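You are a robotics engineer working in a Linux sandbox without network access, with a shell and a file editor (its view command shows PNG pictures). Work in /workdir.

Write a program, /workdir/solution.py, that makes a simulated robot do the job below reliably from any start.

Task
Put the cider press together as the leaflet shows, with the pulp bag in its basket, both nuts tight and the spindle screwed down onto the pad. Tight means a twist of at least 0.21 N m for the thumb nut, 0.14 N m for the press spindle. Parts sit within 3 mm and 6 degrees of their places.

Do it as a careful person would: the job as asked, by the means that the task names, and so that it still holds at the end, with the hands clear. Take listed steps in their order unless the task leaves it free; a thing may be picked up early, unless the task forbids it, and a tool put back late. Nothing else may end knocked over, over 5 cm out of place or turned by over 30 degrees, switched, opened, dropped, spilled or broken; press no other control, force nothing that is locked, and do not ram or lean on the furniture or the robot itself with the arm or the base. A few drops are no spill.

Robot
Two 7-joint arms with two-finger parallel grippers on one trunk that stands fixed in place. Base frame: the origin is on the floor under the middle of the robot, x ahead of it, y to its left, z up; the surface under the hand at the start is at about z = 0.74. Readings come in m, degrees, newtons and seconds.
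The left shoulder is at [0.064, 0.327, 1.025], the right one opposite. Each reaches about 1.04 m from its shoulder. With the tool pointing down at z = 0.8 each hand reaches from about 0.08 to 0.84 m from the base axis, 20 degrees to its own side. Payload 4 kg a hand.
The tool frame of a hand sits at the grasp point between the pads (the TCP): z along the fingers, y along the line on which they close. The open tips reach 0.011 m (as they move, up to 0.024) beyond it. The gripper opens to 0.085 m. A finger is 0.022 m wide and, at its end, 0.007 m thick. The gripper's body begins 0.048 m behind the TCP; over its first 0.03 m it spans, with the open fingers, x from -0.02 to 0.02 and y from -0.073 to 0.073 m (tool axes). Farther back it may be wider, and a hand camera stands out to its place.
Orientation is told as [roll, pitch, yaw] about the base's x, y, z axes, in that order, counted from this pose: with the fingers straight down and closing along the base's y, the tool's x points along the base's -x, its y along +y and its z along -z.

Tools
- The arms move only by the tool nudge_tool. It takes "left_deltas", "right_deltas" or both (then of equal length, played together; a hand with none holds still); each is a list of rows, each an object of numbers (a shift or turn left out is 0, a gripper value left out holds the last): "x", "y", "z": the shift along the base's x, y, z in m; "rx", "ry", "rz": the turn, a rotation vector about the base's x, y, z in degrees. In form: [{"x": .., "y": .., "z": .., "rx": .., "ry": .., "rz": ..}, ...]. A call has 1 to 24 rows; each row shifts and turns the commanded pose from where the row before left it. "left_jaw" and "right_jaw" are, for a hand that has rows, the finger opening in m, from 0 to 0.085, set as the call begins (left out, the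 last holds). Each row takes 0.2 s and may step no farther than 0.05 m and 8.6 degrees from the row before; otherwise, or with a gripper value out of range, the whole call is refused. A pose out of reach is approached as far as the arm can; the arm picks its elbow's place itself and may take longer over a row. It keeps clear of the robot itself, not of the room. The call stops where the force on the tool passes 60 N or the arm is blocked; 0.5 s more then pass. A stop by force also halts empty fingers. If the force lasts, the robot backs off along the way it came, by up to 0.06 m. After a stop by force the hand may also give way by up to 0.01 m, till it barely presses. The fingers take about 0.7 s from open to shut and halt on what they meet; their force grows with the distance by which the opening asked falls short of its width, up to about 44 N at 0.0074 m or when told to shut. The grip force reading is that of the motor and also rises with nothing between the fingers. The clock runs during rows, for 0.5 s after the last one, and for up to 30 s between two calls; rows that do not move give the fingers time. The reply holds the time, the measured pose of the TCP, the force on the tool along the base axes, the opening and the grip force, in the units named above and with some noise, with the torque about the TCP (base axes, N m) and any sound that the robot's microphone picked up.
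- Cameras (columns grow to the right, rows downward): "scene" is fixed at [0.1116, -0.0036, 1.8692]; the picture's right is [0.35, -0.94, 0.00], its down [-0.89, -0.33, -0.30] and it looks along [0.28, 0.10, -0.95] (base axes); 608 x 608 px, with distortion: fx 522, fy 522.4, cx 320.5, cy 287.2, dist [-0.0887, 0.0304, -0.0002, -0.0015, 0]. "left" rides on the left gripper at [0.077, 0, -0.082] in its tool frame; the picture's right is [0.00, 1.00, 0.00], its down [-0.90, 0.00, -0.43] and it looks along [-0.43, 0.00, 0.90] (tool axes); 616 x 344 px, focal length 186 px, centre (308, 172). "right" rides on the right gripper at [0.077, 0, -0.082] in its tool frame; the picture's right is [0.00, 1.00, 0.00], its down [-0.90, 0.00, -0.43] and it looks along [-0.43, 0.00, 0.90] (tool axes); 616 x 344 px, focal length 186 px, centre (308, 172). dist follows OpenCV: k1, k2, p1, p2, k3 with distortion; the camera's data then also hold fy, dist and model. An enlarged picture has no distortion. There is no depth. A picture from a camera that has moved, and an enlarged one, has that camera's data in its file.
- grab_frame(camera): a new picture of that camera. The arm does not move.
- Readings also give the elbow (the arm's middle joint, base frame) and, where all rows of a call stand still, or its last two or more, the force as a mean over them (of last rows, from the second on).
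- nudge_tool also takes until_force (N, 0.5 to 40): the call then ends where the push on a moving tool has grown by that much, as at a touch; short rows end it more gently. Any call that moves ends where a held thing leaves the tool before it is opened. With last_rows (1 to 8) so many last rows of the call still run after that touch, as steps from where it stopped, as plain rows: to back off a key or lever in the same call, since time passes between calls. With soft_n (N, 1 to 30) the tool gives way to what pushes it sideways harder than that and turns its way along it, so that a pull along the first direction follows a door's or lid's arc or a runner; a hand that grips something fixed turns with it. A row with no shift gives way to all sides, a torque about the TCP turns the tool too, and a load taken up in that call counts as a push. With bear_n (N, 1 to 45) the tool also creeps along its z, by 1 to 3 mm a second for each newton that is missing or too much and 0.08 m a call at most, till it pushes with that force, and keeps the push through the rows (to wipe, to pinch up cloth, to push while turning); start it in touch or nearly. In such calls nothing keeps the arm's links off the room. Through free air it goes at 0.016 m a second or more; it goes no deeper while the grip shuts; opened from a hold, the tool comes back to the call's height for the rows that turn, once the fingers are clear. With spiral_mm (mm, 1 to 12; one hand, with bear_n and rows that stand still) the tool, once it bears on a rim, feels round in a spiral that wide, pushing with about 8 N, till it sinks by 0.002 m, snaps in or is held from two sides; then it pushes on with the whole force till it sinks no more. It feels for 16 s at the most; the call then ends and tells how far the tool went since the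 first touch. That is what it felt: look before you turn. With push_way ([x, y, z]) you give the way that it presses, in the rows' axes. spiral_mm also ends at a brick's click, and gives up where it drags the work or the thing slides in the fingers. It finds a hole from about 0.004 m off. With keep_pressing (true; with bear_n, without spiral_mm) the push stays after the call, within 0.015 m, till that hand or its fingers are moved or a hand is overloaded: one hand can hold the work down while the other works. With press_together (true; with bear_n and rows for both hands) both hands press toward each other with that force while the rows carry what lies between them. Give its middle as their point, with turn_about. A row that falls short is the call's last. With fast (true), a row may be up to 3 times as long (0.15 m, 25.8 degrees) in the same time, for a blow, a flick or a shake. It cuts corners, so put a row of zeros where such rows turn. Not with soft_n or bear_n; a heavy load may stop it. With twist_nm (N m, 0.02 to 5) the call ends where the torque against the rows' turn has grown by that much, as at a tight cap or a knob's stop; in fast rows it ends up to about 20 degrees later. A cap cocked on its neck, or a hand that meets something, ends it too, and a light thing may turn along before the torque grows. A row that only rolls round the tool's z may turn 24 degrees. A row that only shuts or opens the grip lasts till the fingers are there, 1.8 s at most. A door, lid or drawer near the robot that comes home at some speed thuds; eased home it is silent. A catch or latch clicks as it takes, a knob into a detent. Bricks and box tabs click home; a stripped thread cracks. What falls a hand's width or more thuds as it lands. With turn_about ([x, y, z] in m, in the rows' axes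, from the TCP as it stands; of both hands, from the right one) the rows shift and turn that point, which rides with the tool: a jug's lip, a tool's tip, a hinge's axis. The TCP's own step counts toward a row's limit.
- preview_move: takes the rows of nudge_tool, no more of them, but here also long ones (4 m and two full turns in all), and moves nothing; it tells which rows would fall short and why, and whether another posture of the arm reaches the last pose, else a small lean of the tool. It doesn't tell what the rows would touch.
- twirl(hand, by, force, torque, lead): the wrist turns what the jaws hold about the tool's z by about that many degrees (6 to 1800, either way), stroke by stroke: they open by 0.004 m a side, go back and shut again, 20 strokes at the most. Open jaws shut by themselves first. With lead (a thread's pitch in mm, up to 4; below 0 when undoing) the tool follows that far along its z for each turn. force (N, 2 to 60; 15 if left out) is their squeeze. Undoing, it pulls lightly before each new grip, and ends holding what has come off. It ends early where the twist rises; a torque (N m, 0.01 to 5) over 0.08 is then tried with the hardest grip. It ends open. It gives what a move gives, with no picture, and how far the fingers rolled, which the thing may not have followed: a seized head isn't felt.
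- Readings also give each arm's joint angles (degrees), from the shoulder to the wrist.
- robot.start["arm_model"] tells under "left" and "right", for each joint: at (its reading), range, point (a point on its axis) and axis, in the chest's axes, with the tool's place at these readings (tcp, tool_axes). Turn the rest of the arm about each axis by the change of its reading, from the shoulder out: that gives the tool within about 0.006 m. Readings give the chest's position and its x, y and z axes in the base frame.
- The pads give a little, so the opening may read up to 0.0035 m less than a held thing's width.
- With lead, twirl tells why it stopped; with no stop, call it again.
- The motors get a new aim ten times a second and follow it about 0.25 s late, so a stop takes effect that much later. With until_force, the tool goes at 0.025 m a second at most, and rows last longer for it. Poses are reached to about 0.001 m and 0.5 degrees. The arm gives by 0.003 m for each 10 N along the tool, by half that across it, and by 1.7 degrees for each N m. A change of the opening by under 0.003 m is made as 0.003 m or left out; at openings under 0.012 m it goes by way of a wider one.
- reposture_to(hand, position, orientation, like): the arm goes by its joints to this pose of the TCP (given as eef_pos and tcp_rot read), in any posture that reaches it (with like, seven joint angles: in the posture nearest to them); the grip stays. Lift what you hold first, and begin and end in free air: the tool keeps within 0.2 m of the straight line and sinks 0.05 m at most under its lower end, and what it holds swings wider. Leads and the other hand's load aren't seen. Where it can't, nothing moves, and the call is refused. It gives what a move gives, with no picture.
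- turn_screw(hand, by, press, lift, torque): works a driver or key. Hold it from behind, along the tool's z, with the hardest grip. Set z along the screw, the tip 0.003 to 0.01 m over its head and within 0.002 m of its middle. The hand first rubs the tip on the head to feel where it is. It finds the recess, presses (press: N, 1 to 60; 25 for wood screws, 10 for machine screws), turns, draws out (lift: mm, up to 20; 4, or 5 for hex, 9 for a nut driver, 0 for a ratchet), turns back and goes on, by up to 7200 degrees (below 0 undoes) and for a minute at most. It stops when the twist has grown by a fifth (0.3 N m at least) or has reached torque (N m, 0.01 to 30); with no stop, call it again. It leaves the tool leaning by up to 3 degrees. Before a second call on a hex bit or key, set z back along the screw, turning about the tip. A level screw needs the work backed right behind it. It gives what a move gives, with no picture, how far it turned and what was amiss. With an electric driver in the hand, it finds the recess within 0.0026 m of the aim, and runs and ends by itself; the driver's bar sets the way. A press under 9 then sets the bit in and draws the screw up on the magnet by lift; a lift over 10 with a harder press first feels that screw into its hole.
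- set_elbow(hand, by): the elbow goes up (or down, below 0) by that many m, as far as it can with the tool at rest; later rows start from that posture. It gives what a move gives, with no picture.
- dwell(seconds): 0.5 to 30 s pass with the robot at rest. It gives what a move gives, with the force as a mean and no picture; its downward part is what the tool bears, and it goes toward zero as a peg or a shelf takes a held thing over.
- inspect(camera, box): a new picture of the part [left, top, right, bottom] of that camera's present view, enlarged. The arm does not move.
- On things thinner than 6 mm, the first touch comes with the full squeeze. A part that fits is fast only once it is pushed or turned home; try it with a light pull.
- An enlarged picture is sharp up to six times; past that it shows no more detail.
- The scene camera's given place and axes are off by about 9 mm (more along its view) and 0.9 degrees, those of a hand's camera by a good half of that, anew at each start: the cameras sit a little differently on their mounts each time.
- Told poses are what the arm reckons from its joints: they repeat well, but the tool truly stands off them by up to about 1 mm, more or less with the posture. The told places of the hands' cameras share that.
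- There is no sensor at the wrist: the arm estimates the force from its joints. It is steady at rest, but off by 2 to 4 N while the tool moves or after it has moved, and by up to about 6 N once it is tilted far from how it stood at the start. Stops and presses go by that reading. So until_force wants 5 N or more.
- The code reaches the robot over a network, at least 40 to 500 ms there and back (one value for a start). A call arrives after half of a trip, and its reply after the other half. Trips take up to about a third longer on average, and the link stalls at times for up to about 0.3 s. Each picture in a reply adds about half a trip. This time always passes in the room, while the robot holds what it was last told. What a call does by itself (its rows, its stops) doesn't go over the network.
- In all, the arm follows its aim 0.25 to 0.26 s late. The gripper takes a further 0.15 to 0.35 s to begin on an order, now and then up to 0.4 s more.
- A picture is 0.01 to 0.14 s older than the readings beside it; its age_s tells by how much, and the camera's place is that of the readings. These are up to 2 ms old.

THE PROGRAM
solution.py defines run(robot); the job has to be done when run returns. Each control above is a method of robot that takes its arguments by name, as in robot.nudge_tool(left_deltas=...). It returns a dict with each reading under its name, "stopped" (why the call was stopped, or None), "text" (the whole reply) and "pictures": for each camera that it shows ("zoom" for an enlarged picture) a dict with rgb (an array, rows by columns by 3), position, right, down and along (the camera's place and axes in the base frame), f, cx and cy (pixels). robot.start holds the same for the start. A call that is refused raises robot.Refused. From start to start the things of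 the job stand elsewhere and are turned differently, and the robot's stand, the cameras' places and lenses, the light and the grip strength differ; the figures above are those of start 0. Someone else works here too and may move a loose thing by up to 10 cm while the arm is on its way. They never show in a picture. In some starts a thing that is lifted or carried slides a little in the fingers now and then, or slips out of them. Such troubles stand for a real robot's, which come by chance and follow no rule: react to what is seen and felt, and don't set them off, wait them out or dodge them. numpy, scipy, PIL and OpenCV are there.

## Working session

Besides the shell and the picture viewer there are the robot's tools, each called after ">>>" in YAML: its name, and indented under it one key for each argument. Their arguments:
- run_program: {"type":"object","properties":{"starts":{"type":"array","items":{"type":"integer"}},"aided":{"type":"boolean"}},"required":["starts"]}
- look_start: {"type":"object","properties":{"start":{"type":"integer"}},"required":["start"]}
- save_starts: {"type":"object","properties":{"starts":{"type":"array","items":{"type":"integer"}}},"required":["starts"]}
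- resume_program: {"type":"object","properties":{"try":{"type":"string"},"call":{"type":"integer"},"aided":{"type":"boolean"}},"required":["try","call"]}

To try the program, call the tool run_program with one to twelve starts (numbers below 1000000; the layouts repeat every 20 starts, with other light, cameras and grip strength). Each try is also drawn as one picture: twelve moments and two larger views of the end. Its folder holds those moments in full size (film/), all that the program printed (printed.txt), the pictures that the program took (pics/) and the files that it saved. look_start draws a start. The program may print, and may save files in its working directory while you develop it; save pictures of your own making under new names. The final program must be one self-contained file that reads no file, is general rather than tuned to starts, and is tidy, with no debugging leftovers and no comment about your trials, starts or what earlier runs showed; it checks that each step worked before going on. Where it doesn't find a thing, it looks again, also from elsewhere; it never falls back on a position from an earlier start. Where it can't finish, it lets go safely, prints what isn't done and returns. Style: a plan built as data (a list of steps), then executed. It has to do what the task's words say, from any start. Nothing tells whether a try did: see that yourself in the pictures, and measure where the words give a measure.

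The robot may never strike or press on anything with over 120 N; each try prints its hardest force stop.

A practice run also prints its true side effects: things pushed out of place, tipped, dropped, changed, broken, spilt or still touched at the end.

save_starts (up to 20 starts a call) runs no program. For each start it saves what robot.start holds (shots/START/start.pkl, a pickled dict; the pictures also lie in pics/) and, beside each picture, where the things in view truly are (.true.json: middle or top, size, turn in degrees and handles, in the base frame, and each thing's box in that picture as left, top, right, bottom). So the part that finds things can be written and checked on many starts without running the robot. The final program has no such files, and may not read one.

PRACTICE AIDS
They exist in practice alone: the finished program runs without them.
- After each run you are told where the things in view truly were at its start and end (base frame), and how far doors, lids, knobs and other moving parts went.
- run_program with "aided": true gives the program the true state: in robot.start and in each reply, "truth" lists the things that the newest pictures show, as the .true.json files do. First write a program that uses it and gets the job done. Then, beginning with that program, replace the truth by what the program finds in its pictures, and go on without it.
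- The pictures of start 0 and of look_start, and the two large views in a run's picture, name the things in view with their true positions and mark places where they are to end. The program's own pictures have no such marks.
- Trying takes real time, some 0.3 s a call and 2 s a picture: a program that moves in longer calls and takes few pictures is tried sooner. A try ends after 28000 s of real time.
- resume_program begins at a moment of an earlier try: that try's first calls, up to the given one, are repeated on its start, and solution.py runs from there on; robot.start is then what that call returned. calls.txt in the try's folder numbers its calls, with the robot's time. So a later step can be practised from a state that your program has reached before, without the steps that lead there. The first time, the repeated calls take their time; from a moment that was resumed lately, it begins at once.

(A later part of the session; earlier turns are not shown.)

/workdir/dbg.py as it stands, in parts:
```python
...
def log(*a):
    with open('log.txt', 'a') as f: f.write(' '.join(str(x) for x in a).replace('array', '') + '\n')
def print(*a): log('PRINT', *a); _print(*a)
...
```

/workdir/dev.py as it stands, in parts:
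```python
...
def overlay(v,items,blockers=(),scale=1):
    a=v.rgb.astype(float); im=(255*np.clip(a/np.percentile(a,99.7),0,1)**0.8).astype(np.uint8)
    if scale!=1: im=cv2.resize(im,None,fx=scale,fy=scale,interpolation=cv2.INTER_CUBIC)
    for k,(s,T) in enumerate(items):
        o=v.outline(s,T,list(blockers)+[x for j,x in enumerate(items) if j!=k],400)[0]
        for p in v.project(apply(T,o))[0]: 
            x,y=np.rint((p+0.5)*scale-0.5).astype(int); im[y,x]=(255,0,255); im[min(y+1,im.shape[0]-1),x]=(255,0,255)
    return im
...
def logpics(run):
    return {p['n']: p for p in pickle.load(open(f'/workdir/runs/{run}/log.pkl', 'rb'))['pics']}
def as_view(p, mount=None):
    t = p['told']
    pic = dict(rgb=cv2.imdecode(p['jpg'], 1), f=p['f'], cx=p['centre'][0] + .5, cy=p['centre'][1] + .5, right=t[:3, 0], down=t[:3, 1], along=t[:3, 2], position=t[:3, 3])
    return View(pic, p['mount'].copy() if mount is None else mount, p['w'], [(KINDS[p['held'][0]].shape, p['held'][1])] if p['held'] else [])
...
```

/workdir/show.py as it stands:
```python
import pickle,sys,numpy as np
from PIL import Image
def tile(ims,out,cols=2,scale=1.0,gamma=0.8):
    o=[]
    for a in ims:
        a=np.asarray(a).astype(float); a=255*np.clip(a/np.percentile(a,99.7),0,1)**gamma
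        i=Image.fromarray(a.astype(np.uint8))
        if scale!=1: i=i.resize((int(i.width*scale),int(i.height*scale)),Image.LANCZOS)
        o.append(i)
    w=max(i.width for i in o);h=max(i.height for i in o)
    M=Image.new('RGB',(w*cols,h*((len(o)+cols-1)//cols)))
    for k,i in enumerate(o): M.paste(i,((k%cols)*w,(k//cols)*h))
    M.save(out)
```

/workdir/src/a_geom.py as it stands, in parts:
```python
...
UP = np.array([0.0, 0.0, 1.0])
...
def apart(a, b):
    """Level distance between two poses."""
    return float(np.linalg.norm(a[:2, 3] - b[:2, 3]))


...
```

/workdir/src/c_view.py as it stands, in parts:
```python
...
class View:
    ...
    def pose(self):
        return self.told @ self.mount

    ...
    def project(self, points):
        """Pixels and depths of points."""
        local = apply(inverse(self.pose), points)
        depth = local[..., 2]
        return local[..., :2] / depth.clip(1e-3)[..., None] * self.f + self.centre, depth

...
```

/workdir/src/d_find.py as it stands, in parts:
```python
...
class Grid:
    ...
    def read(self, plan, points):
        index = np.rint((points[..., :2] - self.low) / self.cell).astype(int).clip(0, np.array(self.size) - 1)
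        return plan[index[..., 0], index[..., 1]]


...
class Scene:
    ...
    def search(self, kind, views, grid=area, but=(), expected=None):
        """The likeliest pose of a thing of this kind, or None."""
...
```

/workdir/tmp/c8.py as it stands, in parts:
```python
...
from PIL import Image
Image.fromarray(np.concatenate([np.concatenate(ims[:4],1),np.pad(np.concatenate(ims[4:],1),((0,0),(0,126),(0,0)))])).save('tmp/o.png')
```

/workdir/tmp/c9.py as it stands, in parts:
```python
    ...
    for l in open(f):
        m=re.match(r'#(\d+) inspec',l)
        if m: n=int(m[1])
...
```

```bash
cd /workdir && grep -h -E 'twist_nm' runs/026_*/log.txt | sed -E 's/.*twist_nm=([0-9.]+).* e=\[[^]]*\]\[([^]]*)\].*Tz=([-0-9.]+) w=([0-9.]+).*q=\[[^]]*\]/\1 e=\2 Tz=\3 w=\4/' | cut -c1-200; cat runs/026_start30/printed.txt
```

```text
0.4 e=-0.1 -0.1 29.4 Tz=-0.1 w=26.9 STOP=stopped in row 11 (right hand): the torque grew by the amount asked
0.4 e=-0.1 0.4 39.2 Tz=0.04 w=26.9 STOP=stopped in row 6 (left hand): the torque grew by the amount asked
0.3 e=0.4 0. 45.8 Tz=-0.01 w=24.0 STOP=stopped in row 3 (left hand): the torque grew by the amount asked
0.4 e=0.1 -0.2 31.9 Tz=0.66 w=27.2 STOP=stopped in row 10 (right hand): the torque grew by the amount asked
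0.4 e=-0.1 -0.2 41.3 Tz=0.52 w=26.8 STOP=stopped in row 5 (right hand): the torque grew by the amount asked
0.3 e=0.1 0.1 41.  Tz=0.08 w=24.5 STOP=stopped in row 5 (left hand): the torque grew by the amount asked
0.4 e=0.1 0.1 0.8 Tz=0.35 w=27.6
0.4 e=0.2 0.1 46.7 Tz=0.04 w=26.9 STOP=stopped in row 3 (right hand): the torque grew by the amount asked
0.4 e=0.2 0.1 48.  Tz=0.1 w=27.3 STOP=stopped in row 2 (right hand): the torque grew by the amount asked
0.4 e=0.2 -0.2 47.1 Tz=-0.08 w=28.5 STOP=stopped in row 2 (right hand): the torque grew by the amount asked
0.3 e=-0. -0.2 43.8 Tz=-0.01 w=24.2 STOP=stopped in row 3 (left hand): the torque grew by the amount asked
0.4 e=-0.1 0.1 1.  Tz=0.64 w=27.3
0.4 e=-0.1 0.1 46.2 Tz=0.05 w=26.9 STOP=stopped in row 3 (right hand): the torque grew by the amount asked
0.4 e=-0. 0.1 29.4 Tz=-0.25 w=26.9 STOP=stopped in row 11 (right hand): the torque grew by the amount asked
0.3 e=0. 0. 44. Tz=0.19 w=23.9 STOP=stopped in row 3 (left hand): the torque grew by the amount asked
0.4 e=0.1 -0.1 46.9 Tz=0.06 w=26.8 STOP=stopped in row 3 (right hand): the torque grew by the amount asked
0.4 e=-0. -0.2 44.4 Tz=0.1 w=26.8 STOP=stopped in row 4 (right hand): the torque grew by the amount asked
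0.3 e=0.2 0.2 35.4 Tz=-0.16 w=24.0 STOP=stopped in row 7 (left hand): the torque grew by the amount asked
0.4 e=0.2 -0. 17.1 Tz=0.1 w=27.3 STOP=stopped in row 18 (right hand): the torque grew by the amount asked
0.4 e=-0.3 0.3 46.8 Tz=0.1 w=27.9 STOP=stopped in row 3 (right hand): the torque grew by the amount asked
0.3 e=-0.1 0.1 44.  Tz=0.14 w=23.9 STOP=stopped in row 3 (left hand): the torque grew by the amount asked
0.4 e=0.2 -0.1 34.1 Tz=-0.04 w=26.9 STOP=stopped in row 9 (left hand): the torque grew by the amount asked
0.4 e=0. -0. 39.4 Tz=-0.22 w=26.9 STOP=stopped in row 6 (right hand): the torque grew by the amount asked
0.3 e=-0. 0.1 46.8 Tz=-0.03 w=24.0 STOP=stopped in row 3 (left hand): the torque grew by the amount asked
0.4 e=-0. 0. 37.4 Tz=-0.04 w=26.9 STOP=stopped in row 7 (right hand): the torque grew by the amount asked
0.4 e=0.1 0. 14.6 Tz=-0.09 w=26.9 STOP=stopped in row 19 (right hand): the torque grew by the amount asked
0.3 e=-0.2 -0.1 32.6 Tz=-0.09 w=23.9 STOP=stopped in row 9 (left hand): the torque grew by the amount asked
0.4 e=0.3 -0.4 30.3 Tz=0.07 w=28.4 STOP=stopped in row 10 (right hand): the torque grew by the amount asked
0.4 e=-0.1 -0. 0.8 Tz=0.17 w=28.0
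0.4 e=0.1 0. 4.8 Tz=0.2 w=27.2 STOP=stopped in row 23 (right hand): the torque grew by the amount asked
0.3 e=0.2 0.1 -0.  Tz=0.16 w=24.0
0.3 e=0.2 -0.1 0.1 Tz=0.03 w=24.0
0.4 e=0.1 -0. 46.9 Tz=-0.21 w=26.8 STOP=stopped in row 3 (right hand): the torque grew by the amount asked
0.4 e=0.1 -0.3 40.6 Tz=-0.28 w=26.8 STOP=stopped in row 6 (left hand): the torque grew by the amount asked
0.3 e=0.2 0.1 44.8 Tz=-0.08 w=24.1 STOP=stopped in row 3 (left hand): the torque grew by the amount asked
The press is put together.
```

```bash
cd /workdir && cat > tmp/drops.py <<'E'
import re,glob,sys
for f in sorted(glob.glob('/workdir/runs/'+(sys.argv[1] if len(sys.argv)>1 else '02[2-9]')+'_*/log.txt')):
    L=open(f).read().split('\n'); out=[]
    for i,l in enumerate(L):
        if l.startswith('PRINT') and 'slipped' in l:
            j=i
            while not L[j].startswith('#'): j-=1
            k=j
            while 'jaw=0.0 ' not in L[k]: k-=1
            P=lambda s: [float(x) for x in re.search(r' p=\[([^]]*)\]',s)[1].split()]
            a,b=P(L[k]),P(L[j]); s=next((x for x in L[i:] if x.startswith('SEEK')),'')
            out.append(f"{l.split(': ')[-1][4:-27]:14s} #{L[j].split()[0][1:]} d={[round(y-x) for x,y in zip(a,b)]} {s[5:150].split('true-est')[0]} {re.search(r'tilt [^ ]*',s)[0] if 'tilt' in s else ''}")
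    for o in out: print(f.split('/')[3],o)
    if not out: print(f.split('/')[3],'-')
E
python3 tmp/drops.py; cat tmp/c5.py
```

```text
022_start4 -
023_start0 -
023_start1 spindle        #518 d=[-158, -238, 194]  
023_start2 pulp bag       #277 d=[27, -186, 94] pulp bag [0.41  0.317 0.74 ] 0 0  tilt 0
023_start3 pocket ring    #53 d=[0, 0, 31] pocket ring [0.296 0.325 0.74 ] 36 0  tilt 0
023_start3 top hoop       #277 d=[0, -1, 30] top hoop [ 0.336 -0.133  0.74 ] 13 0  tilt 0
023_start5 thumb nut      #362 d=[0, 0, 31] thumb nut [ 0.634 -0.39   0.74 ] 0 0  tilt 0
023_start5 thumb nut      #407 d=[80, 12, 24] thumb nut [ 0.28  -0.449  0.74 ] 0 0  tilt 0
023_start5 thumb nut      #420 d=[0, 0, 31] thumb nut [ 0.278 -0.448  0.74 ] 0 0  tilt 0
023_start5 thumb nut      #455 d=[43, 232, 150] thumb nut [ 0.494 -0.206  0.74 ] 0 0  tilt 0
023_start5 spindle        #726 d=[-99, -338, 127]  
023_start5 t the spindle on its thread; tighten the s #726 d=[-99, -338, 127]  
023_start6 -
023_start7 thumb nut      #406 d=[0, 1, 30] thumb nut [ 0.577 -0.192  0.74 ] 0 0  tilt 0
023_start8 spindle        #549 d=[-242, -286, 194]  
024_start11 spindle        #536 d=[0, -1, 31] spindle [0.616 0.228 0.746] 35 84  
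024_start12 pulp bag       #299 d=[42, -242, 153] pulp bag [0.454 0.255 0.74 ] 0 0  tilt 0
024_start13 cross beam     #375 d=[0, 0, 30] cross beam [ 0.554 -0.19   0.74 ] 86 0  tilt 0
024_start14 -
025_start11 pressing plate #341 d=[37, 145, 30] pressing plate [ 0.345 -0.46   0.74 ] 0 0  tilt 0
025_start12 -
025_start13 -
025_start14 stave          #266 d=[0, 0, 33] stave [ 0.83  -0.427  0.74 ] 8 0  tilt 0
025_start15 -
025_start16 -
025_start17 -
025_start19 -
026_start20 pulp bag       #325 d=[0, 0, 90] pulp bag [0.42  0.099 0.782] -75 0  tilt 0
026_start20 pressure pad   #396 d=[1, 0, 54] pressure pad [0.261 0.186 0.74 ] 0 0  tilt 0
026_start20 cross beam     #437 d=[0, 0, 31] cross beam [ 0.595 -0.2    0.74 ] 95 0  tilt 0
026_start21 -
026_start22 -
026_start23 pulp bag       #295 d=[14, -108, 30] pulp bag [0.336 0.471 0.74 ] 0 0  tilt 0
026_start23 thumb nut      #493 d=[-90, 12, 133] thumb nut [0.59  0.007 0.74 ] 0 0  tilt 180
026_start23 thumb nut      #657 d=[59, 52, 36] thumb nut [ 0.382 -0.057  0.74 ] 0 0  tilt 180
026_start23 thumb nut      #673 d=[-11, 17, 91] thumb nut [ 0.379 -0.055  0.74 ] 0 0  tilt 180
026_start23 thumb nut      #687 d=[0, 0, 54] thumb nut [ 0.38  -0.054  0.74 ] 0 0  tilt 180
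026_start24 -
026_start25 -
026_start26 -
026_start27 -
026_start28 stave          #169 d=[-175, -267, 136] stave [0.523 0.24  0.74 ] 83 0  tilt 0
026_start29 -
026_start30 -
026_start38 -
import re,glob,collections,numpy as np
S=collections.defaultdict(list)
for f in sorted(glob.glob('/workdir/runs/02[3-5]_*/log.txt')):
    cur=[]
    for l in open(f):
        m=re.match(r'\s*refine (.*) \[.*\] ([\d.]+)',l)
        if m: cur.append((m[1],float(m[2])))
        elif l.startswith(('LOCATE','SEEK','CONFIRM')):
            k=re.match(r'(\w+) (.*?) \[',l); s=[x for n,x in cur if n==k[2]]
            if s: S[k[1],k[2]].append(max(s))
            cur=[]
        elif l.startswith('LINEUP'):
            for n,x in cur: S['LINEUP',n].append(x)
            cur=[]
        elif 'nudge' in l: cur=[]
for k,v in sorted(S.items()): print(k,len(v),np.sort(v)[:7],np.median(v))
```

```bash
cd /workdir && for r in 023_start1 023_start5 023_start8; do echo == $r; grep -n -B7 -A8 'slipped' runs/$r/log.txt | grep -A15 -B7 'spindle slipped' | head -18 | sed 's/ q=\[[^]]*\]//' | cut -c1-250; done; sed -i 's/02\[3-5\]/026/' tmp/c5.py; python3 tmp/c5.py
```

```text
== 023_start1
716-#513 nudge_ l deltas=12r[0.4,-0.2,0.0,0.0,0.0,-90.0] bear_n=5 t=796.8 p=[413. 95.9 998.8] e=[-0.6 0.3 -0.7][-0.1 -0.4 0. ] F=[0 1 1] Tz=0.02 w=24.8
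717-#514 nudge_ l deltas=12r[-0.2,-0.4,0.0,0.0,-0.0,-90.0] bear_n=5 t=799.9 p=[412.5 95. 997.6] e=[-0.9 -0.1 -1.2][-0.2 -0.2 0.1] F=[0 0 4] Tz=0.12 w=24.8
718-#515 nudge_ l deltas=1r[0.0,0.0,2.0,0.0,0.0,0.0] t=800.7 p=[412.4 95.1 997.6] e=[-1. -0. -2.][-0.1 -0.1 0.2] F=[0 0 -1] Tz=0.04 w=24.8
719-#516 nudge_ l deltas=9r[0.0,0.0,8.0,0.0,0.0,0.0] until_force=7 t=803.2 p=[412.3 96. 1004. ] e=[-1.1 0.9 -3.6][-0.1 -0.1 0.3] F=[0 0 -7] Tz=-0.02 w=24.8
720-THREAD False [-0.7  0.5  6.1]
721-#517 nudge_ l deltas=1r[0.0,0.0,10.0,0.0,0.0,0.0] t=804.0 p=[412.7 96.4 1008.1] e=[-0.7 1.3 -9.5][-0.2 0.3 0.2] F=[1 -4 -20] Tz=0.03 w=24.4
722-#518 nudge_ l deltas=24r[6.5,9.2,13.9,0.2,-0.1,182.6] t=805.3 p=[413.4 95.8 1025.8] e=[-5.8 -9.8 3.8][0.4 0.4 -162.8] F=[-1 -1 1] Tz=0.13 w=0.0 STOP=stopped in row 4 (left hand): the held thing left the tool
723:PRINT start the spindle on its thread: the spindle slipped out of the fingers
724-#519 nudge_ l deltas=2r[0.0,0.0,29.4,0.0,0.0,0.0] t=806.5 p=[413.3 96.3 1055.1] e=[-0.1 0.5 -0.1][0. 0. 0.] F=[0 0 0] Tz=-0.04 w=0.0
725-#520 nudge_ r deltas=1r[0.0,0.0,0.0,0.0,0.0,0.0] t=807.4 p=[420.4 -449.9 1080.3] e=[0. -0.1 -0.2][0. 0. 0.] F=[0 -2 0] Tz=0.1 w=43.9
726-#521 nudge_ l deltas=8r[-0.6,-6.5,3.9,-0.6,-0.4,60.9] jaw=0.085 t=809.6 p=[412.4 89.5 1058.6] e=[-0.4 0.2 -0.5][-0.1 -0.1 0.1] F=[-1 -1 -1] Tz=0.09 w=84.8
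727-#522 inspec l box=[80, 0, 526, 250]
728-#523 nudge_ l deltas=14r[7.2,8.9,-0.0,0.0,-0.0,110.0] jaw=0.085 t=813.2 p=[419.4 97.5 1058.9] e=[-0.6 -0.7 -0.2][0.1 -0.2 0.2] F=[-1 0 1] Tz=0.06 w=84.8
729-#524 inspec l box=[101, 0, 569, 262]
730-   refine spindle [-2.7  2.   0.   0.   0.   0.9] 0.25
731-#525 nudge_ l deltas=14r[60.0,430.3,-14.3,-6.3,-8.3,-105.8] jaw=0.085 t=817.3 p=[479.9 527.7 1045.7] e=[-0.1 -0.8 0.9][-0.4 -0.1 0.2] F=[0 0 1] Tz=0.05 w=84.8
== 023_start5
998-#721 nudge_ l deltas=1r[-0.3,0.5,-0.2,0.1,-0.0,0.1] t=1104.2 p=[425.7 -8.8 1014.6] e=[-0.1 -0.2 0.2][-0.5 0.1 -0.5] F=[3 -1 0] Tz=0.06 w=24.0
999-#722 nudge_ l deltas=1r[0.8,-0.3,0.3,0.2,-0.0,0.1] t=1105.1 p=[426.6 -8.8 1015.2] e=[0. 0.1 0.5][-0.2 0.3 -0.1] F=[3 -1 0] Tz=-0.08 w=24.0
1000-#723 nudge_ l deltas=7r[0.0,0.0,-17.0,0.0,0.0,0.0] until_force=10 t=1107.1 p=[427.3 -9.9 1009.1] e=[0.7 -1. 11.4][-0.2 0.3 -0.1] F=[1 -2 2] Tz=-0.11 w=24.0 STOP=stopped in row 7 (left hand): felt
1001-#724 nudge_ l deltas=2r[0.0,0.0,0.0,0.0,0.0,0.0] bear_n=10 spiral_mm=3 push_way=[0, 0, -1] t=1116.1 p=[425.2 -3.3 957.8] e=[-2.1 6.6 -51.3][3.7 -1.3 -0. ] F=[3 0 1] Tz=0.03 w=24.0 STOP=stopped in row 2 (left hand): it sank and bears again, or is
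1002-LOWER True [ -1.5   5.8 -46.1]
1003-#725 nudge_ l deltas=12r[-1.4,1.2,0.0,0.0,0.0,-90.0] bear_n=5 t=1119.2 p=[423.2 8.6 959.6] e=[-0.6 10.7 1.8][1.8 0.2 0.7] F=[-1 14 2] Tz=0.14 w=24.5
1004-#726 nudge_ l deltas=12r[1.2,1.4,0.0,0.0,-0.0,-90.0] bear_n=5 t=1121.5 p=[422.4 -2.3 965.2] e=[-2.5 -1.6 5.6][0.6 -1.1 38.7] F=[1 -2 0] Tz=0.02 w=0.0 STOP=stopped in row 9 (left hand): the held thing left the tool
1005:PRINT start the spindle on its thread: the spindle slipped out of the fingers
1006:PRINT Stopped: the spindle slipped out of the fingers. Not done: start the spindle on its thread; tighten the spindle; take the hands away
== 023_start8
740-#544 nudge_ l deltas=12r[-0.8,-0.6,0.0,-0.0,0.0,-90.0] bear_n=5 t=873.0 p=[477.5 73. 998.9] e=[-0. -0.4 -0.8][-0.2 0.2 -0.2] F=[-1 -1 2] Tz=0.17 w=24.4
741-#545 nudge_ l deltas=12r[-0.6,0.8,0.0,0.0,-0.0,-90.0] bear_n=5 t=876.2 p=[476.8 74.1 997.8] e=[-0.2 -0.1 -1.1][0.1 0.3 0.1] F=[-1 0 2] Tz=0.06 w=24.4
742-#546 nudge_ l deltas=1r[0.0,0.0,2.0,0.0,0.0,0.0] t=877.1 p=[476.8 74.2 997.8] e=[-0.2 -0. -2. ][0.1 0.3 0.2] F=[-1 -1 -1] Tz=0.02 w=24.4
743-#547 nudge_ l deltas=9r[0.0,0.0,8.0,0.0,0.0,0.0] until_force=7 t=879.7 p=[476.9 73.9 1004.4] e=[-0.1 -0.3 -3.4][0.1 0.3 0.3] F=[-1 -2 -8] Tz=0.1 w=24.4
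744-THREAD False [-0.4  0.1  5.6]
745-#548 nudge_ l deltas=1r[0.0,0.0,10.0,0.0,0.0,0.0] t=880.7 p=[476.9 74.2 1004.6] e=[-0.1 -0. -13.2][0.1 0.7 0.3] F=[0 -4 -27] Tz=0.02 w=24.4
746-#549 nudge_ l deltas=24r[7.4,9.5,18.3,0.2,-0.0,182.5] t=883.1 p=[478.8 76.1 1031.9] e=[-5.5 -7.6 9. ][0.5 0.3 -121.2] F=[0 -1 0] Tz=0.08 w=0.0 STOP=stopped in row 9 (left hand): the held thing left the tool
747:PRINT start the spindle on its thread: the spindle slipped out of the fingers
748-#550 nudge_ l deltas=2r[0.0,0.0,28.4,0.0,0.0,0.0] t=884.3 p=[478.9 76. 1060.6] e=[0.1 -0.1 0.3][0.1 -0. -0.2] F=[-1 0 -2] Tz=0.05 w=0.0
749-#551 nudge_ r deltas=1r[0.0,0.0,0.0,0.0,0.0,0.0] t=885.3 p=[419.9 -449.8 1079.8] e=[-0.1 0. 0.1][0. 0. 0.] F=[0 -1 1] Tz=0.1 w=44.0
750-#552 nudge_ l deltas=3r[0.4,-6.2,-1.2,0.2,0.5,21.9] jaw=0.085 t=886.7 p=[478.9 69.7 1059.3] e=[-0.3 -0.2 0.3][-0. -0.2 0.3] F=[0 0 0] Tz=0.27 w=85.1
751-#553 inspec l box=[88, 0, 524, 244]
752-#554 nudge_ l deltas=14r[6.8,9.2,0.0,0.0,0.0,110.0] jaw=0.085 t=890.6 p=[486.6 79.2 1059.7] e=[0.6 0.1 0.7][-0.1 0.1 0.2] F=[-2 0 -1] Tz=0.12 w=85.1
753-#555 inspec l box=[98, 0, 565, 261]
754-   refine spindle [ 7.9  3.7  0.   0.   0.  -3.4] 0.37
755-#556 nudge_ l deltas=14r[-6.0,449.4,-14.3,-6.0,-8.4,-108.5] jaw=0.085 t=895.3 p=[480.6 529.6 1045. ] e=[0.6 1.1 0.3][-0.2 0.1 -0. ] F=[-1 -2 0] Tz=0.12 w=85.1
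('LINEUP', 'cross beam') 44 [0.73 0.74 0.75 0.76 0.77 0.77 0.78] 0.83
('LINEUP', 'pocket ring') 111 [0.54 0.55 0.55 0.56 0.56 0.56 0.57] 0.71
('LINEUP', 'press base') 213 [0.57 0.62 0.62 0.62 0.62 0.62 0.63] 0.75
('LINEUP', 'pressing plate') 11 [0.69 0.72 0.74 0.76 0.77 0.79 0.8 ] 0.79
('LOCATE', 'cross beam') 12 [0.88 0.89 0.91 0.92 0.92 0.92 0.92] 0.92
('LOCATE', 'pocket ring') 13 [0.59 0.61 0.62 0.62 0.63 0.65 0.67] 0.67
('LOCATE', 'pressing plate') 13 [0.76 0.79 0.79 0.8  0.81 0.83 0.83] 0.83
('LOCATE', 'pressure pad') 12 [0.67 0.67 0.69 0.7  0.73 0.75 0.79] 0.77
('LOCATE', 'pulp bag') 18 [0.4  0.42 0.45 0.48 0.61 0.63 0.64] 0.655
('LOCATE', 'spindle') 23 [0.59 0.61 0.62 0.64 0.64 0.65 0.65] 0.71
('LOCATE', 'stave') 97 [0.59 0.61 0.61 0.62 0.65 0.67 0.67] 0.79
('LOCATE', 'thumb nut') 29 [0.57 0.57 0.58 0.59 0.6  0.61 0.62] 0.65
('LOCATE', 'top hoop') 12 [0.67 0.7  0.73 0.74 0.74 0.75 0.76] 0.755
('SEEK', 'cross beam') 1 [0.89] 0.89
('SEEK', 'pocket ring') 1 [0.57] 0.57
('SEEK', 'pressure pad') 1 [0.77] 0.77
('SEEK', 'pulp bag') 6 [0.42 0.46 0.48 0.5  0.6  0.71] 0.49
('SEEK', 'stave') 1 [0.79] 0.79
('SEEK', 'thumb nut') 4 [0.59 0.62 0.63 0.69] 0.625
```

```bash
cd /workdir && cat > tmp/c10.py <<'E'
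from dev import *
import re
Q=logpics('026_start23'); ims=[]
def cut(p,c,r=0.03):
    v=as_view(p); px=v.project(np.array([c]))[0][0]; s=int(v.f*r/np.linalg.norm(v.pose[:3,3]-c))
    a=np.clip(px-s,0,None).astype(int); im=overlay(v,[])[a[1]:a[1]+2*s,a[0]:a[0]+2*s]
    return cv2.resize(im,(260,260),interpolation=cv2.INTER_CUBIC)
for n in (498,500,502,586):
    n=min(Q,key=lambda k:abs(k-n)); t=[t for t in Q[n]['truth'] if t['name']=='thumb nut'][0]
    ims.append(cut(Q[n],np.array(t['centre'])))
for f in sorted(glob.glob('runs/026_*/log.txt'))[4:8]:
    run=f.split('/')[1]; Q=logpics(run)
    for l in open(f):
        m=re.match(r'#(\d+) inspec',l)
        if m: n=int(m[1])
        if l.startswith('LOCATE thumb'):
            p=Q[n]; v=as_view(p); P=min([T for nm,T,h in p['things'] if nm=='thumb nut'],key=lambda T:apart(T,v.tool))
            ims.append(cut(p,P[:3,3]+UP*0.007))
tile(ims[:12],'tmp/o.png',4,1,1)
E
./py tmp/c10.py
```

```text
(no output)
```

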